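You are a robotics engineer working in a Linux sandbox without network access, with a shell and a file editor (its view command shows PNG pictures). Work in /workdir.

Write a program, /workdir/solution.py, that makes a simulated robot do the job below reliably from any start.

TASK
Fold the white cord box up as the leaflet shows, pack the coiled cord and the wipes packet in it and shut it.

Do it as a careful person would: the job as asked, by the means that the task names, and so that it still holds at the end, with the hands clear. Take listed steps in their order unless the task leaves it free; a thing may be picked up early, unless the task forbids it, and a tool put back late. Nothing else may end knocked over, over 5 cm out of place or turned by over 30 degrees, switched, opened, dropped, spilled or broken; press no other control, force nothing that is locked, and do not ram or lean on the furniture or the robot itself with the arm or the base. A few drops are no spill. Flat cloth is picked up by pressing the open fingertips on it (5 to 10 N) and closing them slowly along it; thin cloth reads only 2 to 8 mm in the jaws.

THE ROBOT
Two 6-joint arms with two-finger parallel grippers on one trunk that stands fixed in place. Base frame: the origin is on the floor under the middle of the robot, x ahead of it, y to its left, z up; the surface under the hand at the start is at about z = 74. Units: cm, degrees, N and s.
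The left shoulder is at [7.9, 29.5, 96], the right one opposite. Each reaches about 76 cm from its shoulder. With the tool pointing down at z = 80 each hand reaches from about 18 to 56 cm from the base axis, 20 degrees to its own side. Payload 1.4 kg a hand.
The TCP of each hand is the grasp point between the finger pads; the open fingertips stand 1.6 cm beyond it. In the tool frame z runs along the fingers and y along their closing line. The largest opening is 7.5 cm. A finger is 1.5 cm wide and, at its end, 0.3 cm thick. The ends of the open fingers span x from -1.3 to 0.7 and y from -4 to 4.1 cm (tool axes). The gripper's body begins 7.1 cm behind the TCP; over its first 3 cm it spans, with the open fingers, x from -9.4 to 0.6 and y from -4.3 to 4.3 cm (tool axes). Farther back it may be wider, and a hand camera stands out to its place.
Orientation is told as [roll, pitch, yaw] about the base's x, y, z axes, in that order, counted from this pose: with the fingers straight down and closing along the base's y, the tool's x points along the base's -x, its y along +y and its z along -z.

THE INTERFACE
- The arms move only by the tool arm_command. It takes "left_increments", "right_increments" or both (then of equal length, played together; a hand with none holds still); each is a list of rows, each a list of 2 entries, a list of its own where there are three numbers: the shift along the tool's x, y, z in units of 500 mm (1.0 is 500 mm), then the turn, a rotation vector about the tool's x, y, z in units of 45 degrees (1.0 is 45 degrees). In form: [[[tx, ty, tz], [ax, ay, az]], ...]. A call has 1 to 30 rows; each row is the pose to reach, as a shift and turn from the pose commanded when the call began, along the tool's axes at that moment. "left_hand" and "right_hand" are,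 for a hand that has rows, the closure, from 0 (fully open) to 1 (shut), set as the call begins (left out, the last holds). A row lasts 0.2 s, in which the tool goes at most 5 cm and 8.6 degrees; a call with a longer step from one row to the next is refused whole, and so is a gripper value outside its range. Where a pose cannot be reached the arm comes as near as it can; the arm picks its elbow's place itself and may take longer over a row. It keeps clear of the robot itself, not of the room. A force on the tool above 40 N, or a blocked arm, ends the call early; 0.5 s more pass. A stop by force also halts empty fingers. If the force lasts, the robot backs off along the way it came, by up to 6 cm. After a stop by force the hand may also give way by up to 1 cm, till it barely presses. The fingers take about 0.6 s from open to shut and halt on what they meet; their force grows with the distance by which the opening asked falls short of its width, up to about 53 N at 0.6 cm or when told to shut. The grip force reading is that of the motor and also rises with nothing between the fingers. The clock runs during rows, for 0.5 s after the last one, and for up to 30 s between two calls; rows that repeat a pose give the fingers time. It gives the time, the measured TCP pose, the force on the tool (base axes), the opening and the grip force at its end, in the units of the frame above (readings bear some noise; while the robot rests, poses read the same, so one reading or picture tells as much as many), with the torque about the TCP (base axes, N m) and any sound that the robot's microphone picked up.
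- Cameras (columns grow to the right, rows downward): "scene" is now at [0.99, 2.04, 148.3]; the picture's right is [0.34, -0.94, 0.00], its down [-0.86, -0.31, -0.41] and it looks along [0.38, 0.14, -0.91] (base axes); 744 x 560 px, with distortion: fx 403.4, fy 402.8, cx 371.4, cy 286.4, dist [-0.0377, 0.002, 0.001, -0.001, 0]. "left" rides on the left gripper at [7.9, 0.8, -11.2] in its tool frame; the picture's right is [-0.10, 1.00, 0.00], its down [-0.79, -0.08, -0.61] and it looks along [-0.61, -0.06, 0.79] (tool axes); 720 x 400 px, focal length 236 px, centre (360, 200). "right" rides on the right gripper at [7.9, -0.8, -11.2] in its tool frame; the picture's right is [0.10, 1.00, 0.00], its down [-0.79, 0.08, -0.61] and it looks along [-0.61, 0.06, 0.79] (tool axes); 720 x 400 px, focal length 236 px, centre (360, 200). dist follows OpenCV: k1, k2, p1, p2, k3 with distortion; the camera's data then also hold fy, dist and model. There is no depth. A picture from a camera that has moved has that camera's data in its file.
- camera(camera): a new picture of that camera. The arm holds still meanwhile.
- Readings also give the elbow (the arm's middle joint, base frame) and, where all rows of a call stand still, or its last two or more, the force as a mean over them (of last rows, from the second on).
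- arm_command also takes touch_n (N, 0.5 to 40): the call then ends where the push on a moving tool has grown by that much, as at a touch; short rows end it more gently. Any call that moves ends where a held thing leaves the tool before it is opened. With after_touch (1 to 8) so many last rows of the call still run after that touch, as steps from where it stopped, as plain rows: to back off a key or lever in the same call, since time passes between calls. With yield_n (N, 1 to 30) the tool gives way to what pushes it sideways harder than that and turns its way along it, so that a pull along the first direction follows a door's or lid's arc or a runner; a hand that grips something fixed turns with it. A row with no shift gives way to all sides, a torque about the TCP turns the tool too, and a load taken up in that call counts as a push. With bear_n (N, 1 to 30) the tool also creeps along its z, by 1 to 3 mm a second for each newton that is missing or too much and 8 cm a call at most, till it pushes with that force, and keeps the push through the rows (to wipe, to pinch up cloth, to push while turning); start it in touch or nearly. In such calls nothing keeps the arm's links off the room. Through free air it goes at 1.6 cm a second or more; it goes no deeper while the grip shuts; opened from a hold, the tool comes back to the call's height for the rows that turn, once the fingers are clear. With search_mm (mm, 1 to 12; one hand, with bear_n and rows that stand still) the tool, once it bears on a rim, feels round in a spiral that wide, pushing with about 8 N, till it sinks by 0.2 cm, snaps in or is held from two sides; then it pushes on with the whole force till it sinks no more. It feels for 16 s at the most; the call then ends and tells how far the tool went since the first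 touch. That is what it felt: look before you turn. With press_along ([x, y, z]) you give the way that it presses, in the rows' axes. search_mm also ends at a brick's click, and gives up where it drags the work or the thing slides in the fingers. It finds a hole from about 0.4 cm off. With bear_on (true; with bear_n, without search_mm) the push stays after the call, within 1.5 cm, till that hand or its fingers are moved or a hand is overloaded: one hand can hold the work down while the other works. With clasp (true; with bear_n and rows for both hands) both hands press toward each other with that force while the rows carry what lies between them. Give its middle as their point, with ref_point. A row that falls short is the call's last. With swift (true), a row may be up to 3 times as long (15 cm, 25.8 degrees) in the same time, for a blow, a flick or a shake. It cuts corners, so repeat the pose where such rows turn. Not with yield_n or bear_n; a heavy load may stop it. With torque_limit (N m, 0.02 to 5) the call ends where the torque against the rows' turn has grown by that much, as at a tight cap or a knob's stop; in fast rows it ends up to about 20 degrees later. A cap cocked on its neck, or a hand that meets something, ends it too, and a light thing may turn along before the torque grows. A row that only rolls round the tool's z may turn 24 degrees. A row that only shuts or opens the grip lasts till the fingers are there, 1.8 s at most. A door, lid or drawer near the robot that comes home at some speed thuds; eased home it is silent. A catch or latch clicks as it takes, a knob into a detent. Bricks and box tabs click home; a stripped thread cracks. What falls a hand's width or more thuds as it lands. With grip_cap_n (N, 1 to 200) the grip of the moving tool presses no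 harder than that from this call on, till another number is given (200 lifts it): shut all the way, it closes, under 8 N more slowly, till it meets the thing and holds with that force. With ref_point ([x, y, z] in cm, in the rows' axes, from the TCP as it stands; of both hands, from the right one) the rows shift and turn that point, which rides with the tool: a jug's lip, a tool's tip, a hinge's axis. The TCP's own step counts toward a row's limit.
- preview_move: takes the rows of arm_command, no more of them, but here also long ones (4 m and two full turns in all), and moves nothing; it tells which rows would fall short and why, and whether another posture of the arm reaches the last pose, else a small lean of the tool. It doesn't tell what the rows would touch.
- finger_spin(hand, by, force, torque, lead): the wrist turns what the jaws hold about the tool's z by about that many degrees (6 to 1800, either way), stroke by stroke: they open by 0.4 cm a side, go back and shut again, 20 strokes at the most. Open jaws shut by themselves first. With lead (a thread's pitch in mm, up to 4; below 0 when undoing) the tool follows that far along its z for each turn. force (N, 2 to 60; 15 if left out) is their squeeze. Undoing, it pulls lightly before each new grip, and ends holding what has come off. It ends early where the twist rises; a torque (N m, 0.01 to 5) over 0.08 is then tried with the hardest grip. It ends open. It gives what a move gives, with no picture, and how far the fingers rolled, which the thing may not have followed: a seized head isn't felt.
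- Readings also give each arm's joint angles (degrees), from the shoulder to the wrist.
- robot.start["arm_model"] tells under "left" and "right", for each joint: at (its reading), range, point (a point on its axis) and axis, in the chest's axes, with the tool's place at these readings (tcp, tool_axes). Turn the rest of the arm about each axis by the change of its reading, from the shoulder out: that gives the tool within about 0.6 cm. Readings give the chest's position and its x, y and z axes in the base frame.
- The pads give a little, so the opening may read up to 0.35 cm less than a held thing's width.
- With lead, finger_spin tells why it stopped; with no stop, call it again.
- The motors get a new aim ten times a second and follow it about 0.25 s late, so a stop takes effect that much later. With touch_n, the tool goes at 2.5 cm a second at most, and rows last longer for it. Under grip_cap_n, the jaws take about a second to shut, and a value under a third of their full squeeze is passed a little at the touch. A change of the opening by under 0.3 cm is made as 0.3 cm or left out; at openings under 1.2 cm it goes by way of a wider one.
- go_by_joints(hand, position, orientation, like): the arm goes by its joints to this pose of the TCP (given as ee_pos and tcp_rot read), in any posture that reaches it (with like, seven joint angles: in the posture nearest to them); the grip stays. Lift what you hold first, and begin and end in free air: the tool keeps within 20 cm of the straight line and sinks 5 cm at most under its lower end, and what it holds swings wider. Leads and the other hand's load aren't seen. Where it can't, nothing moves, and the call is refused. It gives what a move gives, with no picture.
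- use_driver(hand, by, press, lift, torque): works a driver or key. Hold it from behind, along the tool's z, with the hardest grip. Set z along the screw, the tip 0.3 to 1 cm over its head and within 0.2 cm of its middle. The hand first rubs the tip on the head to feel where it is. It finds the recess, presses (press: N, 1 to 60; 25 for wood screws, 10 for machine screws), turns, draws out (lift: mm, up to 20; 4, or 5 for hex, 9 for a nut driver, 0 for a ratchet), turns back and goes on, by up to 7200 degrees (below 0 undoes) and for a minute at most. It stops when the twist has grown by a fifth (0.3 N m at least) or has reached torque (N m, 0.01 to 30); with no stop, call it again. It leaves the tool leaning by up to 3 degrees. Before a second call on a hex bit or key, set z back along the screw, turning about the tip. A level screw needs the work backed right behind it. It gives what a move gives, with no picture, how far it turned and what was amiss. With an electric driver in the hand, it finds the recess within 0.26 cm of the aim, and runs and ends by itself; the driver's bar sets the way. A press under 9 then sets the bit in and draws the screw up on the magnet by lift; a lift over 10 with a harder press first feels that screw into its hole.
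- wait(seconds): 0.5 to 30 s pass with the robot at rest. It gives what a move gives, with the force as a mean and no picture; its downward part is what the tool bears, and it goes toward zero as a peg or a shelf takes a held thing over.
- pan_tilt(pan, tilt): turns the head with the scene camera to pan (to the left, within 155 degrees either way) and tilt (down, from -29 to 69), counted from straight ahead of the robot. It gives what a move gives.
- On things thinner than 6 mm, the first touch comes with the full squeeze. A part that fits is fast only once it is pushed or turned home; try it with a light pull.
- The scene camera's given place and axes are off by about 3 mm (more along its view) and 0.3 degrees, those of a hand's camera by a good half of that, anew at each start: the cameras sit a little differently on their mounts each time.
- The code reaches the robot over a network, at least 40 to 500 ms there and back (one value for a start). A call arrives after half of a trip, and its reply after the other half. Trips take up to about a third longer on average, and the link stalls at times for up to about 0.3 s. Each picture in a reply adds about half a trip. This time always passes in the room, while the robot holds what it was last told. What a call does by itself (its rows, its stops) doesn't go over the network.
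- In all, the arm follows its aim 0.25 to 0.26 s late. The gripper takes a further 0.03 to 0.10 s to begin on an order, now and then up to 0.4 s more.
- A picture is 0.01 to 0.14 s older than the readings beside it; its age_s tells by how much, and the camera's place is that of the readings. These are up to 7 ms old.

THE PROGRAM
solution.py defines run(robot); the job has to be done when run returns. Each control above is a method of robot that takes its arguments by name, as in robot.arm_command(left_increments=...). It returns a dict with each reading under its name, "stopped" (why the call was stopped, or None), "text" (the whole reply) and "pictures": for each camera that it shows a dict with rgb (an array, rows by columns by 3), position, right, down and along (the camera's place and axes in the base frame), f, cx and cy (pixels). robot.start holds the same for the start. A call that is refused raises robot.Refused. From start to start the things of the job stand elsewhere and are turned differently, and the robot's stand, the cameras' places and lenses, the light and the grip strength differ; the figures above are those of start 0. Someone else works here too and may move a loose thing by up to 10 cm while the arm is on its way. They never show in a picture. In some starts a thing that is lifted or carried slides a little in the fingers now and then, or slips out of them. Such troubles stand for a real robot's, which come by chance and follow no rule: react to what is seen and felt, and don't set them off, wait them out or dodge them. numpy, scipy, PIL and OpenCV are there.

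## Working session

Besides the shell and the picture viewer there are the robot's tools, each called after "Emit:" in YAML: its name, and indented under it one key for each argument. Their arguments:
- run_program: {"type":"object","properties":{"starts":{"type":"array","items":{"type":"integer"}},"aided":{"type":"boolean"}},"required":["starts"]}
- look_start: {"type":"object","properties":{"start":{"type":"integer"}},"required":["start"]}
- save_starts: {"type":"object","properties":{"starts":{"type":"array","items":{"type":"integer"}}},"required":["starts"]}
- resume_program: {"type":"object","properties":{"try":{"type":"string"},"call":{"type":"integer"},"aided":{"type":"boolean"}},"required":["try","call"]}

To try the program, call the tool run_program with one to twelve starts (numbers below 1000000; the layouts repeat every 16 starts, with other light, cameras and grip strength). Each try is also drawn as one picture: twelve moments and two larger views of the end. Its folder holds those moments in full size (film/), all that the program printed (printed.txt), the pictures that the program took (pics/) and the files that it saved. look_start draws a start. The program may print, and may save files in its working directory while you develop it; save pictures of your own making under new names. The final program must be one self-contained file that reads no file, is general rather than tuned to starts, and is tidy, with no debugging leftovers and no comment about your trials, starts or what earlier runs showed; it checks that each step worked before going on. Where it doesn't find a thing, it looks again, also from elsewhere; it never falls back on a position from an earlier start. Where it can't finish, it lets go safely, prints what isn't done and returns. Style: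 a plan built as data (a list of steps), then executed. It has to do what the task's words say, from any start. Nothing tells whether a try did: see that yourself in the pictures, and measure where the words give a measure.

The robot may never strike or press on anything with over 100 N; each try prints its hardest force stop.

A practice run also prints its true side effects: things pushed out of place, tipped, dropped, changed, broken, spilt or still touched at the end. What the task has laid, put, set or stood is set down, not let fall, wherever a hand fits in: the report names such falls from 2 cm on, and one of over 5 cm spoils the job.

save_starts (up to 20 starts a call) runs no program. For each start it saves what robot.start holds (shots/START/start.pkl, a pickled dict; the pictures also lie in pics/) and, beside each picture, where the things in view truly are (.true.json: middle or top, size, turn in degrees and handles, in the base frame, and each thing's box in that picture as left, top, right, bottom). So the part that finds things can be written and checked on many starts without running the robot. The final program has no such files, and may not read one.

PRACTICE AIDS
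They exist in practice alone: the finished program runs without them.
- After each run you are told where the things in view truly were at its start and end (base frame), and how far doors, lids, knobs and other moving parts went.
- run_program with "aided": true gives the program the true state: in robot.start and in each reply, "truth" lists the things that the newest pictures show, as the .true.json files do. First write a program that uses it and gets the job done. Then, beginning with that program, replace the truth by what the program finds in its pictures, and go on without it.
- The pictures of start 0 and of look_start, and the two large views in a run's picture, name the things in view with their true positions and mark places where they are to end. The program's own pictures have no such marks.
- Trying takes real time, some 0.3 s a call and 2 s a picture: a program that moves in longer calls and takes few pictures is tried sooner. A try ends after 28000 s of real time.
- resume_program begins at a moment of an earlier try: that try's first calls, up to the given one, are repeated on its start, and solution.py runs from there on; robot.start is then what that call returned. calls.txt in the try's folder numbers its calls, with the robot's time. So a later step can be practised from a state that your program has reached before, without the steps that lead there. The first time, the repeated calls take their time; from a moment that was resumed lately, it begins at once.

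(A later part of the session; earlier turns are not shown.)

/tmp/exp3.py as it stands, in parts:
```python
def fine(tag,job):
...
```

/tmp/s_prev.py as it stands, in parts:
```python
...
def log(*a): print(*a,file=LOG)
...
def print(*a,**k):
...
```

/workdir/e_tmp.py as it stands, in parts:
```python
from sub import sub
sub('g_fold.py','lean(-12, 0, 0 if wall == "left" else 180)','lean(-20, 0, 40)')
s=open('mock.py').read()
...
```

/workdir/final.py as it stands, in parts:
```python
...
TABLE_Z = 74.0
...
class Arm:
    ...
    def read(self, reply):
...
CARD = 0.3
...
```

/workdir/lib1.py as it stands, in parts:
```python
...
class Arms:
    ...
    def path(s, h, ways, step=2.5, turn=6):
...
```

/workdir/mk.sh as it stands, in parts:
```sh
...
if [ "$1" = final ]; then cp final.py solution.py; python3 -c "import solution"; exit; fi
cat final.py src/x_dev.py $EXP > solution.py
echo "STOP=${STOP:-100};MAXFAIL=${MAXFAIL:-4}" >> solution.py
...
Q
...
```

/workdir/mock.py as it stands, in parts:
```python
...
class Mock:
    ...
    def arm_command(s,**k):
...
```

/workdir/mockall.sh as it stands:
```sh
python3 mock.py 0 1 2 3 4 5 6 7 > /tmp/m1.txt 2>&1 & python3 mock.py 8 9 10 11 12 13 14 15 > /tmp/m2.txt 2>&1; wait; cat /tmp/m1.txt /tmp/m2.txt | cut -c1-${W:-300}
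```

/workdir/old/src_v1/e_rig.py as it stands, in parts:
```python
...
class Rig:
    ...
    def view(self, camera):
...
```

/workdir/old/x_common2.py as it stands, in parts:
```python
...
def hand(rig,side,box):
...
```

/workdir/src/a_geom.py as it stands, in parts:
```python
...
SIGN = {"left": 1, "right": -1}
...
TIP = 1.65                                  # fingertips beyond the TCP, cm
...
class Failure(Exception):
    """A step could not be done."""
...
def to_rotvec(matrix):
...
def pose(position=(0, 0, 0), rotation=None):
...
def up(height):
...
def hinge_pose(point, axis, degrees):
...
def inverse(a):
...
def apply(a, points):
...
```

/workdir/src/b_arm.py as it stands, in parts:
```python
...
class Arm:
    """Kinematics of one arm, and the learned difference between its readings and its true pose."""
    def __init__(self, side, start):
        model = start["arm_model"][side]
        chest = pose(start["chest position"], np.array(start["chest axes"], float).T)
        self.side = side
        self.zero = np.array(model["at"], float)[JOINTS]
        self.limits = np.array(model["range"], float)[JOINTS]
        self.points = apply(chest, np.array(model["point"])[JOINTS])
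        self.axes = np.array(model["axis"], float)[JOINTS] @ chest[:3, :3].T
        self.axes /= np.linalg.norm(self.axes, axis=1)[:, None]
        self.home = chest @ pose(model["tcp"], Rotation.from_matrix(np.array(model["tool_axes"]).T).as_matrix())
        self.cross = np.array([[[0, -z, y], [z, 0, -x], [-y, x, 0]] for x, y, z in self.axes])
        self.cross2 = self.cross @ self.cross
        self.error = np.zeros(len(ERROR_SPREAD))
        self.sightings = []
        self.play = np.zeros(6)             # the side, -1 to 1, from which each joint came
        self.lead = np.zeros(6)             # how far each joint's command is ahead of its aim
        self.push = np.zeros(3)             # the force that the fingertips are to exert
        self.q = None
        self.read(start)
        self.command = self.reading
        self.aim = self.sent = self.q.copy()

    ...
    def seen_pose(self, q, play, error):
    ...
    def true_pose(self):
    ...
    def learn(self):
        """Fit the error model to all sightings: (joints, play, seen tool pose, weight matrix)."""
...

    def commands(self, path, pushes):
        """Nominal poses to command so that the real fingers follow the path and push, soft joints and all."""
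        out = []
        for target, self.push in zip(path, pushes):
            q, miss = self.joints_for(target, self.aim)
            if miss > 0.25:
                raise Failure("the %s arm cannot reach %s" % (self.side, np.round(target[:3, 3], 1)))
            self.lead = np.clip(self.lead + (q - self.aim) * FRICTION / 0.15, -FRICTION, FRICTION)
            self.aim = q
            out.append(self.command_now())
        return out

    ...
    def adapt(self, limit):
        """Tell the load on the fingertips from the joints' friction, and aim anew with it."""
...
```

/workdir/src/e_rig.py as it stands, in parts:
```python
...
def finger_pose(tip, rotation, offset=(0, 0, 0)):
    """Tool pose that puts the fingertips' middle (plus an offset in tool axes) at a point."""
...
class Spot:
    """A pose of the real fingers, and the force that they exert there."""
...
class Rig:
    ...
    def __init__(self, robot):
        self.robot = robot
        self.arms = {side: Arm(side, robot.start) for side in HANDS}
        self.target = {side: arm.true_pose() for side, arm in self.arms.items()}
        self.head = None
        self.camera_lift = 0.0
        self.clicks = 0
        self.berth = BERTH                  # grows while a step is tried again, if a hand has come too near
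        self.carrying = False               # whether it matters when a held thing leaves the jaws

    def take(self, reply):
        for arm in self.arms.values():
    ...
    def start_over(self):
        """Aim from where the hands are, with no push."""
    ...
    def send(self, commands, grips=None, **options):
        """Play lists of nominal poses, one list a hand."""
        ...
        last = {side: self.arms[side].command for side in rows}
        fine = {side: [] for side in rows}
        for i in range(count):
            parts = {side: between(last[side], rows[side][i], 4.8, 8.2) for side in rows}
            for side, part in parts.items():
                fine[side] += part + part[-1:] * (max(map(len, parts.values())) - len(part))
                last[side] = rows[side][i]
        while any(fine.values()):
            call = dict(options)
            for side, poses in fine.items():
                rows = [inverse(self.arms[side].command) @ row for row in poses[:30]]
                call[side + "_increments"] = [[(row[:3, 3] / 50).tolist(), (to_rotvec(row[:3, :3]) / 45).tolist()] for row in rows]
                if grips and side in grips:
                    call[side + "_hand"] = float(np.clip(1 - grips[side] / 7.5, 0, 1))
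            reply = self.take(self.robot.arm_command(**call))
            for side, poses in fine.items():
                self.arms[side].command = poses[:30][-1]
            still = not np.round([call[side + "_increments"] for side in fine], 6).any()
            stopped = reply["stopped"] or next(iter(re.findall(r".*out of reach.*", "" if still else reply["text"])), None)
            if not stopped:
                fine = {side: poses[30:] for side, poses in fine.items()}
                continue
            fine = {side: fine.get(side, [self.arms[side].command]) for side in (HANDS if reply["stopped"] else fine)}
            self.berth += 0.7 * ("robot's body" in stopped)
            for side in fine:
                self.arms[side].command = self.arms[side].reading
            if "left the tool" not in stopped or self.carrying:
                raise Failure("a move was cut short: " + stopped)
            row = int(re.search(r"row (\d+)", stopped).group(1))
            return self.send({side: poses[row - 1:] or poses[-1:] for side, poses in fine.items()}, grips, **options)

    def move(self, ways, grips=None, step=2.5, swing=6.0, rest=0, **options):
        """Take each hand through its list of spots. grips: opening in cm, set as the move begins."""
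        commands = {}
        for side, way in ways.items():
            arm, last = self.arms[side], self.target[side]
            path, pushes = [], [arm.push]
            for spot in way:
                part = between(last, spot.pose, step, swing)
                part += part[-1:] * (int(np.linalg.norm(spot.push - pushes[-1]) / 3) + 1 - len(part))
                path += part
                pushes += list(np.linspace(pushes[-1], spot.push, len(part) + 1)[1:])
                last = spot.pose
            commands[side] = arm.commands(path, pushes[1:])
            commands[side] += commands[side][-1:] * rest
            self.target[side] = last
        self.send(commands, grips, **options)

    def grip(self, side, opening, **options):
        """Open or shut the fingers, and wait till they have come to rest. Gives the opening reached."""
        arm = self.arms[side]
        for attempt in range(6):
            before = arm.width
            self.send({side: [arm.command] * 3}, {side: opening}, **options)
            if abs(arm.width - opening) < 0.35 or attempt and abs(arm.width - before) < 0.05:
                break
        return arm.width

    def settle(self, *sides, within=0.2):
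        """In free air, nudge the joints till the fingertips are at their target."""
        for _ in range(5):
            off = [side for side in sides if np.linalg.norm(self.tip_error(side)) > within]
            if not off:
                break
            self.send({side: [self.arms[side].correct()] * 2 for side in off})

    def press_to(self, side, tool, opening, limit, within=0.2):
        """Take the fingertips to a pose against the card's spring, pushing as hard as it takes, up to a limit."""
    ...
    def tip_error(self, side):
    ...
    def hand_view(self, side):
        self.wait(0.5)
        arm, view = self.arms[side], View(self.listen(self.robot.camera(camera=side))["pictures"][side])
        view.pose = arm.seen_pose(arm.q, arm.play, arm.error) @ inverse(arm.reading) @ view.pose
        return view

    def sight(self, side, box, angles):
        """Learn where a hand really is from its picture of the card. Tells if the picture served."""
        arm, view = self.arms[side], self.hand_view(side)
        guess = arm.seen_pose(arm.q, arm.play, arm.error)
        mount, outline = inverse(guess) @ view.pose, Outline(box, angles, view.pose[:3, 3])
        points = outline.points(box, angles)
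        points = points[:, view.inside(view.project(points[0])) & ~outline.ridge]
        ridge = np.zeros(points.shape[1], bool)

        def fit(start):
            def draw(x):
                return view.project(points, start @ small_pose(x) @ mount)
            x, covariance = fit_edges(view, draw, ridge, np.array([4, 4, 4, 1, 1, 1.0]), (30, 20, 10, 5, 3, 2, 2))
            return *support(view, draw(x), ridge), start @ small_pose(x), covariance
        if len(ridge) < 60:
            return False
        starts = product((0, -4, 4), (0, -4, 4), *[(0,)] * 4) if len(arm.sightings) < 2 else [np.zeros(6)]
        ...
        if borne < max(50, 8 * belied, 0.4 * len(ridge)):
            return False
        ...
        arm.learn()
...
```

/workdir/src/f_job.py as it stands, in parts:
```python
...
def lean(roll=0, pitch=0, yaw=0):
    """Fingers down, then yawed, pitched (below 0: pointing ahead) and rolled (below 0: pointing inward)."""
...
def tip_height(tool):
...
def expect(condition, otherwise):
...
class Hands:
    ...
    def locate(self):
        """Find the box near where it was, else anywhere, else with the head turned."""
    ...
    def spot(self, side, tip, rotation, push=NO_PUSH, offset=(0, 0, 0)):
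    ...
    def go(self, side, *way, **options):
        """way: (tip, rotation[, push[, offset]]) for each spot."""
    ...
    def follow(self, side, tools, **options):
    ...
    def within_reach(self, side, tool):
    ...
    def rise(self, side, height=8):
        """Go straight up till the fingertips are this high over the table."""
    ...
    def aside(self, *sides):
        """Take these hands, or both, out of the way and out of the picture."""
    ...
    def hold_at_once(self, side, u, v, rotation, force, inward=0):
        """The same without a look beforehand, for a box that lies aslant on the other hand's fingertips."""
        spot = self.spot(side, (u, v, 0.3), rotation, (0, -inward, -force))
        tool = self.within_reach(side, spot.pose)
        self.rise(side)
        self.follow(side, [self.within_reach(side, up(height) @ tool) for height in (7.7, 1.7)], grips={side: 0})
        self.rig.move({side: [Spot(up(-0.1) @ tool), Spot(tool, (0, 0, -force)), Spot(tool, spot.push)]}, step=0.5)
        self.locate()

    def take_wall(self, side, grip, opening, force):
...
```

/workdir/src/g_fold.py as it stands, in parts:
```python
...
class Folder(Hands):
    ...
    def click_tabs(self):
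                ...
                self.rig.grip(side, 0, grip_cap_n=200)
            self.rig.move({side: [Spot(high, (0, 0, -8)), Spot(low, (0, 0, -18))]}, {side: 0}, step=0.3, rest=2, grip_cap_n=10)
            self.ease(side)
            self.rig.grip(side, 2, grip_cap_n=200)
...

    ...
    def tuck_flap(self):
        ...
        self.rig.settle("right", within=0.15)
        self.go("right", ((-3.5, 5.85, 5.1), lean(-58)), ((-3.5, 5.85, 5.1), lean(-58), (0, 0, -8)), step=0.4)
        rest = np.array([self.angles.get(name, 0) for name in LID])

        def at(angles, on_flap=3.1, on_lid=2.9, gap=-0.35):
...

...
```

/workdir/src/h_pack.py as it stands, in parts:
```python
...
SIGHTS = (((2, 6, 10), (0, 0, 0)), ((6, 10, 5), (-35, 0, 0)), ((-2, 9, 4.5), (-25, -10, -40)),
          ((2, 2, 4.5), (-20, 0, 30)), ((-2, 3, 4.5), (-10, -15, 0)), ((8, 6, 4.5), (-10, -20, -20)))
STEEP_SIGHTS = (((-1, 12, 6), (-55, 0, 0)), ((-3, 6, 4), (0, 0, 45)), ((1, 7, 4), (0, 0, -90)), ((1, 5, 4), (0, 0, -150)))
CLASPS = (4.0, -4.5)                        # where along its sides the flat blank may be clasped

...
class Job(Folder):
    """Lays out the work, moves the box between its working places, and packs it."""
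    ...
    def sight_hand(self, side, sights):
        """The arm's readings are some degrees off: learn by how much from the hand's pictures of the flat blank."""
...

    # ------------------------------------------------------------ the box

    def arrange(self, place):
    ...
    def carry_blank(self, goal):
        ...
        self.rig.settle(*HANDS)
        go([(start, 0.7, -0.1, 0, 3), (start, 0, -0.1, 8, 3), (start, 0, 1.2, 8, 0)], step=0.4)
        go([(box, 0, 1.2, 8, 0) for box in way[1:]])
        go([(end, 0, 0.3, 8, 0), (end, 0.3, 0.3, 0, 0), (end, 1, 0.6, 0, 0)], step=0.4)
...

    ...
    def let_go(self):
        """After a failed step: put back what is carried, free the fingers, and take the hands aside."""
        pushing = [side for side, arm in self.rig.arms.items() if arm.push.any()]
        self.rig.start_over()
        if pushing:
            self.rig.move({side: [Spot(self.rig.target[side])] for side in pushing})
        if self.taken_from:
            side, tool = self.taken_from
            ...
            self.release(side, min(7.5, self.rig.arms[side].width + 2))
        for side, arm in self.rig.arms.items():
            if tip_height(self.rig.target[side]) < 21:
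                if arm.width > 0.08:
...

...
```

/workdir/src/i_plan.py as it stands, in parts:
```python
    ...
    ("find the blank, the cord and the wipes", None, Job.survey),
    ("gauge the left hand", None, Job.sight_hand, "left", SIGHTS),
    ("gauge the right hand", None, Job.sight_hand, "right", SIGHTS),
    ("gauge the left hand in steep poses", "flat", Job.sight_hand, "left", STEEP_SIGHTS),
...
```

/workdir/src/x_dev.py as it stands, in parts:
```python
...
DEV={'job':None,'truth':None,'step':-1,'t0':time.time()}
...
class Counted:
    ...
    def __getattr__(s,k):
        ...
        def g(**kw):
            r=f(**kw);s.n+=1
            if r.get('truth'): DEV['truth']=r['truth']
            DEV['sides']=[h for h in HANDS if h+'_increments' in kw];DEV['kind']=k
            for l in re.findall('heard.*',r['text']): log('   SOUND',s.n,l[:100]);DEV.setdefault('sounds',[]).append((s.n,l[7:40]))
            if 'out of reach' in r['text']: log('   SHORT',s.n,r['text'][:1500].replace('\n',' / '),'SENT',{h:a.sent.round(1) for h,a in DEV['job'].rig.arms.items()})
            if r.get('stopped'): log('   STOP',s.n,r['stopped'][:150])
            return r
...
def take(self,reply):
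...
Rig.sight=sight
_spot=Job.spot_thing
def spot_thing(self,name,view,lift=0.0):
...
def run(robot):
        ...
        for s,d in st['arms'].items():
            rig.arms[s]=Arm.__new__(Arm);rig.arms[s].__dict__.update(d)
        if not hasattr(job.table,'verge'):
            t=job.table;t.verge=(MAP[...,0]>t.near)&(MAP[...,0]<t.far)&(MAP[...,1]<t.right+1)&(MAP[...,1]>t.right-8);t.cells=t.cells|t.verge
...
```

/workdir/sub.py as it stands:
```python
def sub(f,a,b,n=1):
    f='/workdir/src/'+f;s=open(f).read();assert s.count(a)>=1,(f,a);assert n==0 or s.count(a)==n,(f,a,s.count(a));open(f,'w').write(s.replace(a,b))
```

View /workdir/runs/086_start57/film.png

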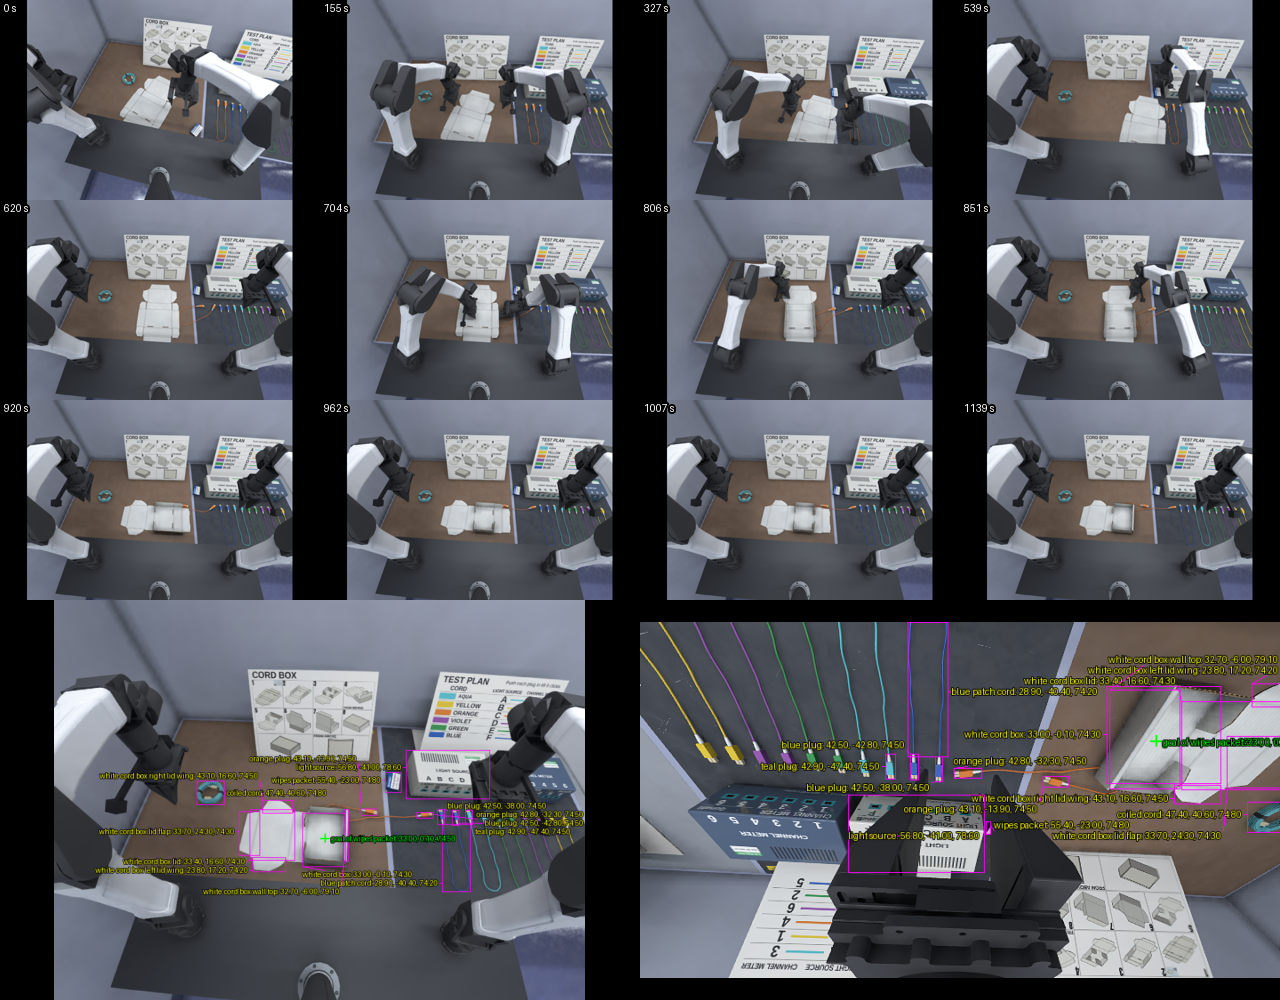

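```bash
cd /workdir && cat > /tmp/zs.py <<'E'
import glob,re,numpy as np
for d in sorted(glob.glob('runs/07[0-9]_start*')+glob.glob('runs/086_start*')):
    try: L=open(d+'/log.txt').read().split('\n')
    except: continue
    z={'l':[],'r':[]}
    for l in L:
        m=re.search(r'hold_at_once\S*\s+([lr])\(\S+ \S+ (\S+)\) e\(.*\) p\(\S+ \S+ (-\d\d)\)',l)
        if m: z[m.group(1)].append(float(m.group(2)))
    if len(z['l'])>2: print(d[5:],'L',z['l'][:7],'R',z['r'][:7])
E
python3 /tmp/zs.py; sed -n 1,60p src/a_geom.py | head -90
```

```text
073_start16 L [0.1, -0.0, -0.0, 0.0, 0.0, -0.1] R [-0.2, -0.3, -0.2, -0.2, -0.3, -0.2, -0.3]
073_start17 L [0.1, -0.1, -0.0, 0.1, 0.1, -0.1] R [0.1, -0.2, -0.2, -0.2, -0.2, -0.2, -0.2]
073_start20 L [0.1, 0.0, -0.0, 0.2, 0.1, 0.1, -0.1] R [0.1, -0.1, -0.1, -0.1, -0.1, -0.1]
073_start21 L [0.4, 0.3, 0.3, 0.3, 0.3, 0.2] R [0.1, -0.1, 0.1, -0.0, -0.0, 0.0, -0.0]
073_start22 L [0.4, 0.2, 0.2, 0.3, 0.3, 0.1] R [0.2, 0.0, 0.1, 0.0, 0.1, 0.0, 0.0]
073_start23 L [0.0, -0.1, -0.0, 0.0, -0.0, -0.1] R [0.2, 0.0, 0.1, 0.1, 0.1, 0.1, 0.1]
073_start25 L [0.1, -0.0, -0.0, 0.0, 0.1, -0.1] R [0.3, 0.1, 0.3, 0.2, 0.2, 0.2, 0.2]
073_start27 L [0.4, 0.2, 0.3, 0.4, 0.4, 0.2] R [0.1, -0.0, 0.1, 0.0, 0.0, 0.0, 0.0]
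073_start28 L [0.1, -0.1, -0.0, 0.0, 0.0, -0.1] R [-0.1, -0.2, -0.0, -0.1, -0.1, -0.1, -0.1]
073_start31 L [-0.0, -0.2, -0.1, -0.0, -0.0, -0.2] R [0.4, 0.2, 0.3, 0.2, 0.2, 0.2, 0.2]
073_start46 L [-0.1, -0.3, -0.2, -0.1, -0.1, -0.3] R [0.2, 0.0, 0.1, 0.1, 0.1, 0.1, 0.1]
078_start32 L [0.0, -0.1, -0.2, -0.0, -0.0, -0.2] R [-0.0, -0.2, -0.1, -0.2, -0.2, -0.2, -0.2]
078_start33 L [0.4, 0.3, 0.3, 0.4, 0.3, 0.1] R [-0.2, -0.3, -0.3, -0.3, -0.3, -0.3, -0.3]
078_start34 L [0.2, 0.1, 0.1, 0.3, 0.3, 0.0] R [0.1, -0.0, 0.0, 0.0, -0.0, 0.0, -0.0]
078_start35 L [0.2, 0.1, 0.1, 0.2, 0.2, 0.0] R [0.1, -0.0, 0.0, -0.0, -0.0, -0.0, -0.0]
078_start36 L [0.2, 0.1, 0.1, 0.2, 0.3, 0.0] R [0.2, -0.1, 0.0, -0.0, -0.0, -0.0, -0.0]
078_start37 L [0.3, 0.2, 0.3, 0.3, 0.3, 0.1] R [0.3, 0.1, 0.2]
078_start38 L [0.1, -0.1, -0.0, 0.1, 0.1, -0.2] R [0.2, 0.1, 0.1, 0.1, 0.1, 0.1, 0.1]
078_start39 L [0.6, 0.5, 0.5, 0.6, 0.6, 0.4] R [0.3, 0.1, 0.2, 0.2, 0.1, 0.1, 0.1]
078_start40 L [0.2, 0.1, 0.1, 0.1, 0.1, -0.0] R [-0.0, -0.2, -0.1, -0.2, -0.1, -0.1, -0.1]
078_start41 L [0.5, 0.3, 0.4, 0.4, 0.4, 0.3] R [0.1, -0.1, -0.0, -0.1]
078_start42 L [-0.1, -0.2, -0.2, -0.1, -0.1, -0.2, -0.2] R [0.0, -0.1, -0.1]
078_start43 L [0.3, 0.1, 0.2, 0.3, 0.2, 0.1] R [0.3, 0.2, 0.3, 0.3, 0.3, 0.3, 0.3]
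086_start44 L [0.1, -0.0, -0.0, 0.1, 0.1, -0.1] R [0.4, 0.2, 0.3, 0.3, 0.3, 0.2, 0.1]
086_start45 L [0.4, 0.3, 0.3, 0.5, 0.5, 0.3] R [0.2, 0.0, 0.1, 0.1, 0.1, 0.1, 0.1]
086_start47 L [0.6, 0.4, 0.5, 0.5, 0.6, 0.3] R [0.4, 0.3, 0.4, 0.3, 0.4, 0.4, 0.2]
086_start48 L [0.1, 0.1, 0.0, -0.0, 0.2, 0.1, -0.1] R [0.2, 0.0, 0.0, -0.0, -0.0, -0.0, -0.2]
086_start49 L [0.2, 0.0, 0.1, 0.2, 0.2, -0.0] R [-0.1, -0.2, -0.3, -0.3, -0.3, -0.3, -0.3]
086_start50 L [-0.0, -0.1, -0.1, 0.1, 0.1, -0.2, -0.1] R [0.4, 0.2, 0.2]
086_start51 L [0.2, 0.1, 0.1, 0.2, 0.2, -0.0] R [0.1, -0.0, 0.0, -0.0, 0.0, 0.0, -0.2]
086_start52 L [-0.0, -0.2, -0.2, -0.0, -0.0, -0.2, -0.2] R [0.0, -0.1, -0.1]
086_start53 L [0.3, 0.1, 0.2, 0.2, 0.2, 0.1] R [0.1, -0.1, 0.1, 0.0, 0.0, 0.0, -0.1]
086_start56 L [0.1, 0.1, 0.1, 0.1, 0.1, 0.0] R [0.1, -0.1, -0.1, -0.1, -0.1, -0.1, -0.3]
086_start57 L [0.2, 0.1, 0.1, 0.2, 0.2, 0.2] R [-0.3, -0.5, -0.3]
086_start58 L [0.4, 0.3, 0.4, 0.4, 0.4, 0.1] R [0.1, -0.1, -0.1, -0.1, -0.2, -0.1, -0.3]
"""Fold the cord box as its leaflet shows, pack the cord and the wipes, and shut it."""
import re
from itertools import chain, product, takewhile

import cv2
import numpy as np
from scipy.ndimage import map_coordinates
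from scipy.optimize import least_squares
from scipy.spatial import ConvexHull
from scipy.spatial.transform import Rotation

HANDS = ("left", "right")
SIGN = {"left": 1, "right": -1}
TABLE_Z = 74.0
TIP = 1.65                                  # fingertips beyond the TCP, cm
DOWN = np.diag([-1.0, 1.0, -1.0])           # tool axes with the fingers straight down


class Failure(Exception):
    """A step could not be done."""


# ---------------------------------------------------------------- poses (4 x 4, cm)

def turn(axis, degrees):
    """Rotation matrix about an axis."""
    x, y, z = np.asarray(axis, float) / np.linalg.norm(axis)
    k = np.array([[0, -z, y], [z, 0, -x], [-y, x, 0]])
    a = np.radians(degrees)
    return np.eye(3) + np.sin(a) * k + (1 - np.cos(a)) * k @ k


def from_rotvec(degrees):
    size = np.linalg.norm(degrees)
    return turn(degrees, size) if size > 1e-9 else np.eye(3)


def to_rotvec(matrix):
    return np.degrees(cv2.Rodrigues(np.ascontiguousarray(matrix))[0].ravel()) if np.trace(matrix) < 2.99 \
        else np.degrees([matrix[2, 1] - matrix[1, 2], matrix[0, 2] - matrix[2, 0], matrix[1, 0] - matrix[0, 1]]) / 2


def pose(position=(0, 0, 0), rotation=None):
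    out = np.eye(4)
    out[:3, 3] = position
    if rotation is not None:
        out[:3, :3] = rotation
    return out


def small_pose(x):
    """Pose from a rotation vector (degrees) and a shift."""
    return pose(x[3:6], from_rotvec(x[:3]))


def flat_pose(x, y, yaw, z=0.0):
    return pose((x, y, z), turn((0, 0, 1), yaw))


def up(height):
```

```bash
cd /workdir && cat > /tmp/e1.py <<'E'
import sys; sys.path.insert(0,'/workdir')
from sub import sub
sub('a_geom.py','''import re
from itertools''','''import re
from contextlib import contextmanager
from itertools''')
sub('a_geom.py','''    """A step could not be done."""
''','''    """A step could not be done."""


class Jolt(Failure):
    """The robot has stopped for the force on a hand."""
''')
sub('b_arm.py','''        self.sightings = []
''','''        self.sightings = []
        self.camera_shift = np.eye(4)       # of the hand's camera from its given place on the tool
''')
sub('b_arm.py','''    def commands(self, path, pushes):''','''    def shift_camera(self, distance):
        """The camera sits this much nearer to the fingertips than was thought; its place is least sure along its view."""
        shift = pose(distance * np.array([-0.35, 0, 1]))
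        self.camera_shift = shift @ self.camera_shift
        self.sightings = [(q, play, seen @ inverse(shift), weight) for q, play, seen, weight in self.sightings]
        self.learn()

    def commands(self, path, pushes):''')
sub('e_rig.py','''        self.carrying = False               # whether it matters when a held thing leaves the jaws
''','''        self.carrying = False               # whether it matters when a held thing leaves the jaws
        self.holder = None                  # the hand that last held the work down
''')
sub('e_rig.py','''            call = dict(options)
            for side, poses in fine.items():
                rows = [inverse(self.arms[side].command) @ row for row in poses[:30]]
                call[side + "_increments"] = [[(row[:3, 3] / 50).tolist(), (to_rotvec(row[:3, :3]) / 45).tolist()] for row in rows]
                if grips and side in grips:
                    call[side + "_hand"] = float(np.clip(1 - grips[side] / 7.5, 0, 1))
            reply = self.take(self.robot.arm_command(**call))
            for side, poses in fine.items():
                self.arms[side].command = poses[:30][-1]
            still = not np.round([call[side + "_increments"] for side in fine], 6).any()
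''','''            increments, closures, ahead = {}, {}, {}
            for side, poses in fine.items():
                arm = self.arms[side]
                rows = [inverse(arm.command) @ row for row in poses[:30]]
                increments[side + "_increments"] = [[(row[:3, 3] / 50).tolist(), (to_rotvec(row[:3, :3]) / 45).tolist()] for row in rows]
                if grips and side in grips:
                    closures[side + "_hand"] = float(np.clip(1 - grips[side] / 7.5, 0, 1))
                ahead[side], arm.command = inverse(arm.reading) @ arm.command, poses[:30][-1]
            if self.holder not in (None, *fine) and self.arms[self.holder].push.any():
                self.make_room(self.holder, increments)
            reply = self.take(self.robot.arm_command(**increments, **closures, **options))
            still = not np.round(list(increments.values()), 6).any()
''')
sub('e_rig.py','''                self.arms[side].command = self.arms[side].reading
            if "left the tool" not in stopped or self.carrying:
                raise Failure("a move was cut short: " + stopped)
''','''                self.arms[side].command = self.arms[side].reading @ (np.eye(4) if reply["stopped"] else ahead[side])
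            if "left the tool" not in stopped or self.carrying:
                raise (Jolt if "force on the tool" in stopped else Failure)("a move was cut short: " + stopped)
''')
sub('e_rig.py','''    def move(self, ways, grips=None''','''    def make_room(self, side, increments):
        """Lean a hand outward about its fingertips till the other hand's rows keep clear of it."""
        for _ in range(3):
            if "other arm" not in self.robot.preview_move(**increments)["text"]:
                return
            tool = self.target[side]
            self.move({side: [Spot(hinge_pose(apply(tool, (0, 0, TIP)), (1, 0, 0), -4 * SIGN[side]) @ tool, self.arms[side].push)]})

    def move(self, ways, grips=None''')
sub('e_rig.py','''        arm = self.arms[side]
        self.move({side: [Spot(tool, arm.push)]}, {side: opening}, step=0.5)
        for _ in range(4):
            if np.linalg.norm(self.tip_error(side)) < within:
                break
            self.send({side: [arm.adapt(limit)] * 2})
''','''        arm = self.arms[side]
        with self.pressing(side):
            self.move({side: [Spot(tool, arm.push)]}, {side: opening}, step=0.5)
            for _ in range(4):
                if np.linalg.norm(self.tip_error(side)) < within:
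                    break
                self.send({side: [arm.adapt(limit)] * 2})

    @contextmanager
    def pressing(self, side):
        """When card gives way at once, the fingertips meet the table and both arms stop. Only the other hand then pushes on."""
        try:
            yield
        except Jolt:
            self.arms[side].push = np.zeros(3)
            self.move({hand: [Spot(self.target[hand], arm.push)] for hand, arm in self.arms.items()})
''')
sub('e_rig.py','''        view.pose = arm.seen_pose(arm.q, arm.play, arm.error) @ inverse(arm.reading) @ view.pose''','''        view.pose = arm.true_pose() @ arm.camera_shift @ inverse(arm.reading) @ view.pose''')
sub('e_rig.py','''        guess = arm.seen_pose(arm.q, arm.play, arm.error)
''','''        guess = arm.true_pose()
''')
sub('f_job.py','''        spot = self.spot(side, (u, v, 0.3), rotation, (0, -inward, -force))
        tool = self.within_reach(side, spot.pose)
        self.rise(side)
        self.follow(side, [self.within_reach(side, up(height) @ tool) for height in (7.7, 1.7)], grips={side: 0})
        self.rig.move({side: [Spot(up(-0.1) @ tool), Spot(tool, (0, 0, -force)), Spot(tool, spot.push)]}, step=0.5)
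        self.locate()
''','''        self.bear_down(side, self.spot(side, (u, v, 0.3), rotation, (0, -inward, -force)))
        self.locate()

    def bear_down(self, side, spot):
        tool = self.within_reach(side, spot.pose)
        self.rise(side)
        self.follow(side, [self.within_reach(side, up(height) @ tool) for height in (7.7, 1.7)], grips={side: 0})
        self.rig.move({side: [Spot(up(-0.1) @ tool), Spot(tool, spot.push * (0, 0, 1)), Spot(tool, spot.push)]}, step=0.5)
        self.rig.holder = side
''')
sub('g_fold.py','''            self.rig.move({side: [Spot(high, (0, 0, -8)), Spot(low, (0, 0, -18))]}, {side: 0}, step=0.3, rest=2, grip_cap_n=10)
''','''            with self.rig.pressing(side):
                self.rig.move({side: [Spot(high, (0, 0, -8)), Spot(low, (0, 0, -18))]}, {side: 0}, step=0.3, rest=2, grip_cap_n=10)
''')
sub('g_fold.py','''(0, 0, -8)), step=0.4)
        rest =''','''(0, 0, -8)), step=0.4)
        self.rig.holder = "right"
        rest =''')
sub('h_pack.py','''    # ------------------------------------------------------------ the box
''','''    def gauge_hand(self, side):
        """Pictures tell where the hand's camera is, and a touch on the blank how far the fingertips are from that."""
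        self.sight_hand(side, SIGHTS)
        arm, tool = self.rig.arms[side], finger_pose(apply(self.box, (0, 5 * SIGN[side], 0.3)), lean())
        self.bear_down(side, Spot(tool, (0, 0, -14)))
        depth = CARD - tip_height(arm.true_pose())
        self.aside()
        expect(abs(depth) < 1, "the %s fingertips have not met the blank" % side)
        arm.shift_camera(depth)

    # ------------------------------------------------------------ the box
''')
sub('h_pack.py','''        go([(start, 0.7, -0.1, 0, 3), (start, 0, -0.1, 8, 3), (start, 0, 1.2, 8, 0)], step=0.4)
''','''        go([(start, 0.7, -0.1, 0, 4), (start, 0, -0.1, 8, 4), (start, 0, 1.2, 8, 0)], step=0.4)
        squeeze = (self.rig.tip_error("right") - self.rig.tip_error("left")) @ start[:3, 1]
        expect(squeeze < 4, "a fingertip has missed the blank's edge")
''')
sub('h_pack.py','''        self.rig.start_over()
        if pushing:
            self.rig.move({side: [Spot(self.rig.target[side])] for side in pushing})
''','''        self.rig.start_over()
        if len(pushing) == 2 and self.rig.holder in pushing:
            pass
''') if False else None
sub('h_pack.py','''        pushing = [side for side, arm in self.rig.arms.items() if arm.push.any()]
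        self.rig.start_over()
        if pushing:
            self.rig.move({side: [Spot(self.rig.target[side])] for side in pushing})
''','''        pushing = [side for side, arm in self.rig.arms.items() if arm.push.any()]
        self.rig.start_over()
        for side in sorted(pushing, key=lambda side: side == self.rig.holder):
            self.follow(side, [self.rig.target[side]])
''')
sub('h_pack.py','''        for side, arm in self.rig.arms.items():
            if tip_height(self.rig.target[side]) < 21:''','''        for side, arm in self.rig.arms.items():
            if tip_height(self.rig.target[side]) < 21:''')
sub('i_plan.py','''None, Job.sight_hand, "left", SIGHTS),''','''None, Job.gauge_hand, "left"),''')
sub('i_plan.py','''None, Job.sight_hand, "right", SIGHTS),''','''None, Job.gauge_hand, "right"),''')
sub('x_dev.py','''rig.arms[s].__dict__.update(d)
''','''rig.arms[s].__dict__.update(d);rig.arms[s].__dict__.setdefault('camera_shift',np.eye(4))
        rig.__dict__.setdefault('holder',None)
''')
sub('x_dev.py','''            r=f(**kw);s.n+=1
''','''            r=f(**kw);s.n+=1
            if k=='preview_move':
                if 'other arm' in r['text'] or not DEV.get('pv'): log('   PREVIEW',s.n,r['text'][:400].replace('\\n',' / '));DEV['pv']=1
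                return r
''')
sub('x_dev.py','''_spot=Job.spot_thing''','''_shift=Arm.shift_camera
def shift_camera(self,d):
    log('DEPTH',self.side,'%.2f'%d);_shift(self,d)
Arm.shift_camera=shift_camera
_spot=Job.spot_thing''')
E
python3 /tmp/e1.py; grep -n "CARD =" src/*.py; cat mock.py | head -80; cat runs/086_start50/calls.txt | sed -n 1,5p
```

```text
src/c_card.py:5:CARD = 0.3
import pickle,json,sys,time,traceback
src=open('final.py').read()
exec(src)
NEAR={1:26,6:31.5}
FAR=[61,74,63,67,69,67,78,69,62,63,69,64,69,64,63,69]
class Mock:
    class Refused(Exception): pass
    def __init__(s,st):
        s.start=st;s.arms={h:Arm(h,st) for h in HANDS};s.w={h:7.5 for h in HANDS};s.n=0;s.rows=0
    def reply(s):
        r={'stopped':None,'text':''};s.n+=1
        for h,a in s.arms.items():
            r[h+'_ee_pos']=a.command[:3,3];r[h+'_tcp_rot']=Rotation.from_matrix(a.command[:3,:3]@DOWN).as_euler('xyz',degrees=True)
            q=np.zeros(7);q[JOINTS]=a.q;r[h+'_joint angles']=q;r[h+'_gripper_width']=s.w[h];r[h+'_ft_force']=[0,0,0]
        return r
    def arm_command(s,**k):
        for h,a in s.arms.items():
            if h+'_increments' in k:
                c=a.command;s.rows+=len(k[h+'_increments'])
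                for t,r in k[h+'_increments']:
                    a.command=c@pose(np.array(t)*50,from_rotvec(np.array(r)*45));a.q,_=a.solve(a.command,a.q,margin=0);c0=a.clearance(a.q);CL[STEP]=min(CL.get(STEP,9),c0);YM[STEP]=max(YM.get(STEP,0),a.chain(a.q)[1][:,1].max())
            if h+'_hand' in k: s.w[h]=7.5*(1-k[h+'_hand'])
        return s.reply()
    def wait(s,**k): return s.reply()
_expect=expect
def expect(c,m):
    if 'reach' in m or 'follow' in m or 'clasp' in m: _expect(c,m)
def settle(self,*a,**k): pass
Rig.settle=settle;Rig.sight=lambda *a:True;Rig.hand_view=lambda *a:None
Rig.press_to=lambda self,side,tool,opening,limit,within=0:self.move({side:[Spot(tool)]},{side:opening})
RES={'side':80,'ear':80,'wing':88,'back wall':43}
def confirm(self,name,lo,hi):
    self.aside()
    if name=='front wall': self.angles.update(ROLLED)
    else: self.angles[name]=RES.get(name,RES.get(name.split()[-1]))
    self.angles.setdefault('lid',0)
Job.is_packed=lambda *a:True;Hands.confirm=confirm;Hands.locate=lambda s:None;Hands.measure=lambda s,n:10
Job.spot_thing=lambda s,n,v,l=0:(lambda f:f if -85<heading(f)<95 else f@flat_pose(0,0,180))(s.lying[n])
_pd=Job.put_down
def put_down(s,name,tool,o):
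    _pd(s,name,tool,o);tools=[tool];s.lying[name]=flat_pose(*(tools[-1]@inverse(s.g))[:2,3],heading(tools[-1]@inverse(s.g)),TABLE_Z);OUT.append('%s->%s'%(name[0],s.lying[name][:2,3].round().astype(int)))
Job.put_down=put_down
_pu=Job.pick_up
def pick_up(s,*a): s.g=_pu(s,*a);return s.g
Job.pick_up=pick_up
_cb=Job.carry_blank
def cb(s,g): _cb(s,g);OUT.append('carry->%s %.0f'%(s.box[:2,3].round().astype(int),heading(s.box)))
Job.carry_blank=cb
Job.cord_in_box=lambda s:(0.5,-3.8)
RIGHT=dict(enumerate([-28.4,-33.2,-28.4,-23.6,-27.6,-18.4,-33.6,-23.6,-18.8,-18.4,-33.6,-33.2,-22.8,-28.4,-23.6,-28.4]))
for s in map(int,sys.argv[1:]) if sys.argv[1:] else range(16):
    st=pickle.load(open(f'shots/{s}/start.pkl','rb'));tr={t['name']:t for t in json.load(open(f'shots/{s}/pics/000_scene.true.json'))['things']}
    for c in HANDS: tr={**{t['name']:t for t in json.load(open(f'shots/{s}/pics/000_{c}.true.json'))['things']},**tr}
    STEP=0;CL={};YM={};job=Job(Mock(st));OUT=[];t0=time.time()
    job.rig.move({side: [Spot(ASIDE[side])] for side in HANDS}, step=4)
    b=tr['white cord box'];job.box=flat_pose(*b['centre'][:2],(b['yaw']+90+180)%360-180,TABLE_Z)
    job.lying={n:flat_pose(*tr[k]['centre'][:2],tr[k]['yaw'],TABLE_Z) for n,k in(('cord','coiled cord'),('wipes','wipes packet'))}
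    table=job.table=Table.__new__(Table);table.near=NEAR.get(s,20);table.far=FAR[s];table.right=RIGHT.get(s,min(-24,job.lying['wipes'][1,3]-5))
    def find_mat(v): return (MAP[...,0]>table.near)&(MAP[...,0]<table.far)&(MAP[...,1]>table.right)&(MAP[...,1]<table.right+82)
    table.verge=(MAP[...,0]>table.near)&(MAP[...,0]<table.far)&(MAP[...,1]<table.right+1)&(MAP[...,1]>table.right-8)
    import inspect,textwrap
    job.places=working_places(table)
    CL={}
    for STEP,st in enumerate(PLAN[1:],1):
        try:
            if st[1]: job.arrange(st[1])
            st[2](job,*st[3:])
        except Failure as e:
            OUT.append('FAIL[%s: %s @%s]'%(st[0],e,[f.lineno for f in traceback.extract_tb(e.__traceback__)][1:3]));job.let_go()
            job.angles.update(ROLLED if 'roll the' in st[0] else {'back wall':43,'lid':0} if 'raise' in st[0] else {})
    print(s,job.rig.robot.n,job.rig.robot.rows,'%.0fs'%(time.time()-t0),' '.join(OUT),{k:round(float(v),1) for k,v in CL.items() if v<1},'Y',{k:round(float(v)) for k,v in YM.items() if v>40},flush=True)
1 1.8 s arm_command
2 3.3 s pan_tilt
3 4.6 s wait
4 4.9 s camera
5 5.8 s camera
```

```bash
cd /workdir && cat > /tmp/e2.py <<'E'
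import sys; sys.path.insert(0,'/workdir')
from sub import sub
sub('h_pack.py','''        depth = CARD - tip_height(arm.true_pose())''','''        depth = CARD - PAD_GIVE - tip_height(arm.true_pose())''')
sub('h_pack.py','''CLASPS = (4.0, -4.5) ''','''PAD_GIVE = 0.13                             # cm, of fingertips that hold the card down
CLASPS = (4.0, -4.5) ''')
E
python3 /tmp/e2.py; sed -i 's/^    def wait(s,\*\*k): return s.reply()/    def wait(s,**k): return s.reply()\n    def preview_move(s,**k): return {"text":""}/; s/^Rig.settle=settle;/Arm.shift_camera=lambda *a:None;Rig.settle=settle;/' mock.py; bash mk.sh; timeout 500 bash mockall.sh 2>&1 | tail -16; STOP=13 bash mk.sh runs/086_start50/ck_11.pkl
```

```text
0 429 3403 6s c->[46 45] w->[ 53 -22] carry->[33  0] 0 c->[37  4] w->[29  4] {3: 0.6} Y {3: 52, 15: 42, 16: 42, 19: 41}
1 428 3344 4s c->[47 42] w->[ 53 -27] carry->[33  0] 0 c->[37  4] w->[29  4] {} Y {15: 41, 19: 41}
2 428 3350 4s c->[47 42] w->[ 53 -22] carry->[33  0] -0 c->[37  4] w->[29  4] {1: -0.4} Y {15: 42, 19: 41}
3 428 3319 3s c->[47 42] w->[ 53 -22] carry->[33  0] 0 c->[37  4] w->[29  4] {} Y {15: 42, 19: 41}
4 428 3336 3s c->[47 42] w->[ 53 -22] carry->[33  0] -0 c->[37  4] w->[29  4] {} Y {15: 42, 19: 41}
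5 428 3324 3s c->[47 42] w->[ 53 -20] carry->[33  3] 0 c->[37  4] w->[29  4] {} Y {15: 42, 19: 41}
6 429 3365 4s c->[47 42] w->[ 55 -25] carry->[36  0] 0 c->[41  6] w->[33  5] {} Y {15: 42, 19: 42}
7 428 3326 3s c->[47 42] w->[ 53 -22] carry->[33  0] 0 c->[37  4] w->[29  4] {} Y {15: 42, 19: 41}
8 428 3343 4s c->[47 42] w->[ 53 -21] carry->[33  2] -0 c->[37  4] w->[29  4] {} Y {15: 41, 19: 41}
9 428 3354 4s c->[47 42] w->[ 53 -20] carry->[33  3] -0 c->[37  4] w->[29  4] {3: 0.6} Y {15: 41, 19: 41}
10 428 3336 4s c->[47 42] w->[ 53 -28] carry->[33  0] -0 c->[37  4] w->[29  4] {} Y {15: 41, 19: 41}
11 428 3329 4s c->[47 42] w->[ 53 -22] carry->[33  0] 0 c->[37  4] w->[29  4] {} Y {0: 41, 15: 41, 19: 41}
12 428 3326 3s c->[47 42] w->[ 53 -22] carry->[33  0] -0 c->[37  4] w->[29  4] {} Y {15: 41, 19: 41}
13 420 3219 3s c->[47 42] w->[ 53 -22] c->[37  4] w->[29  4] {} Y {0: 45, 15: 42, 19: 41}
14 428 3325 4s c->[47 42] w->[ 53 -22] carry->[33  0] -0 c->[37  4] w->[29  4] {2: 0.8} Y {15: 41, 19: 41}
15 428 3326 4s c->[47 42] w->[ 53 -22] carry->[33  0] -0 c->[37  4] w->[29  4] {} Y {15: 42, 19: 41}
resume at call 310
```

```bash
cd /workdir && cat > /tmp/e2.py <<'E'
import sys; sys.path.insert(0,'/workdir')
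from sub import sub
sub('h_pack.py','''        arm, tool = self.rig.arms[side], finger_pose(apply(self.box, (0, 5 * SIGN[side], 0.3)), lean())
        self.bear_down(side, Spot(tool, (0, 0, -14)))
''','''        arm, handy = self.rig.arms[side], apply(inverse(self.box), (37, 8 * SIGN[side], TABLE_Z + CARD))
        self.bear_down(side, Spot(finger_pose(apply(self.box, np.clip(handy, (-8, -5, 0), (15, 5, 1))), lean()), (0, 0, -14)))
''')
E
python3 /tmp/e2.py; bash mk.sh; timeout 500 bash mockall.sh 2>&1 | tail -16 | cut -d'{' -f1,2 | awk '{print $1,$NF,$(NF-1),$(NF-2)}' | tr '\n' ';'; STOP=13 bash mk.sh runs/086_start50/ck_11.pkl
```

```text
0 Y 0.6} {3:;1 Y {} 4];2 Y {} 4];3 Y {} 4];4 Y {} 4];5 Y {} 4];6 Y {} 5];7 Y {} 4];8 Y {} 4];9 Y 0.7} {3:;10 Y {} 4];11 Y {} 4];12 Y {} 4];13 Y {} 4];14 Y {} 4];15 Y {} 4];resume at call 310
```

Emit:
resume_program:
  try: "086_start50"
  call: 310
  aided: true

```text
start 50: the program ran to its end; ended at 885 s after 177 calls; force stops 0; side effects: none; picture: runs/087_start50/film.png
truly, at the start (base frame, cm): white cord box middle [28.9, -1.9, 74.1], turned -56.0 degrees; coiled cord middle [34.3, 25.5, 74.8], turned -40.0 degrees; white cord box inside top [29.0, -1.8, 74.3], turned -56.0 degrees; wipes packet middle [48.9, -13.5, 74.8], turned -96.0 degrees; white cord box left lid wing middle [37.7, 15.6, 74.1], turned to 0.0 degrees (shut 90.0, open 0.0); white cord box left back ear middle [30.1, 11.8, 74.1], turned to 0.0 degrees (shut 90.0, open 0.0); orange patch cord middle [29.3, -41.0, 74.2]; blue patch cord middle [28.9, -50.4, 74.2]; white cord box lid middle [42.8, 7.4, 74.1], turned to -0.0 degrees (shut 90.0, open 0.0); white cord box back wall middle [36.1, 2.9, 74.1], turned to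 -0.0 degrees (shut 90.0, open 0.0); white cord box lid flap middle [49.2, 11.6, 74.1], turned to 0.0 degrees (shut 90.0, open 0.0); white cord box left side middle [22.9, 7.1, 74.1], turned to 0.0 degrees (shut 90.0, open 0.0); blue plug middle [42.5, -48.0, 74.5], turned -90.0 degrees; orange plug middle [42.9, -43.4, 74.5], turned -90.0 degrees; blue plug middle [42.5, -52.8, 74.5], turned -90.0 degrees; orange plug middle [42.9, -38.6, 74.5], turned -90.0 degrees
truly, at the end (base frame, cm): white cord box middle [43.6, -8.1, 74.1], turned 7.0 degrees; coiled cord middle [47.1, 42.1, 74.8], turned -107.0 degrees; white cord box inside top [43.6, -7.9, 74.3], turned 7.0 degrees; wipes packet middle [52.7, -21.8, 74.8], turned -180.0 degrees; orange patch cord middle [29.3, -41.0, 74.2]; orange plug middle [42.9, -38.6, 74.5], turned -90.0 degrees; orange plug middle [42.9, -43.4, 74.5], turned -90.0 degrees; blue patch cord middle [28.9, -50.4, 74.2]; white cord box lid flap middle [41.4, 10.5, 87.4], turned to 1.5 degrees (shut 90.0, open 0.0); blue plug middle [42.5, -48.0, 74.5], turned -90.0 degrees; white cord box wall top middle [44.3, -14.0, 78.9], turned to 81.0 degrees (shut 90.0, open 0.0); blue plug middle [42.5, -52.8, 74.5], turned -90.0 degrees; white cord box front wall middle [44.3, -14.3, 76.5], turned to 89.5 degrees (shut 90.0, open 0.0); white cord box inner wall middle [44.3, -13.6, 76.6], turned to 98.0 degrees (shut 90.0, open 0.0); white cord box left side middle [35.2, -9.1, 76.5], turned to 88.7 degrees (shut 90.0, open 0.0); white cord box left lid wing middle [32.4, 4.3, 82.0], turned to 0.7 degrees (shut 90.0, open 0.0)
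truly, parts that move: white cord box left lid wing turns from 90 (shut) to 0 (open) degrees: 0 at the start, 0 to 0.8 on the way, 0.7 at the end; white cord box left back ear turns from 90 (shut) to 0 (open) degrees: 0 at the start, -7.8 to 163.9 on the way, 91.3 at the end; white cord box lid turns from 90 (shut) to 0 (open) degrees: -0 at the start, -0.3 to 12.1 on the way, 0.7 at the end; white cord box back wall turns from 90 (shut) to 0 (open) degrees: -0 at the start, -9.4 to 90 on the way, 46.1 at the end; white cord box lid flap turns from 90 (shut) to 0 (open) degrees: 0 at the start, 0 to 3 on the way, 1.5 at the end; white cord box left side turns from 90 (shut) to 0 (open) degrees: 0 at the start, -0.2 to 138.3 on the way, 88.7 at the end; white cord box right front ear turns from 90 (shut) to 0 (open) degrees: -0 at the start, -15.7 to 154.2 on the way, 89.6 at the end; white cord box right side turns from 90 (shut) to 0 (open) degrees: -0 at the start, -0 to 141.8 on the way, 88.8 at the end
calls 487 Ls89 F90 T81 I98 | 43.6 -8.1 74.1 y96.7 t0 C(47.1 42.1 74.8 y-107 t0) W(52.7 -21.8 74.8 y-180 t0) [(418, 'click, click')]
```

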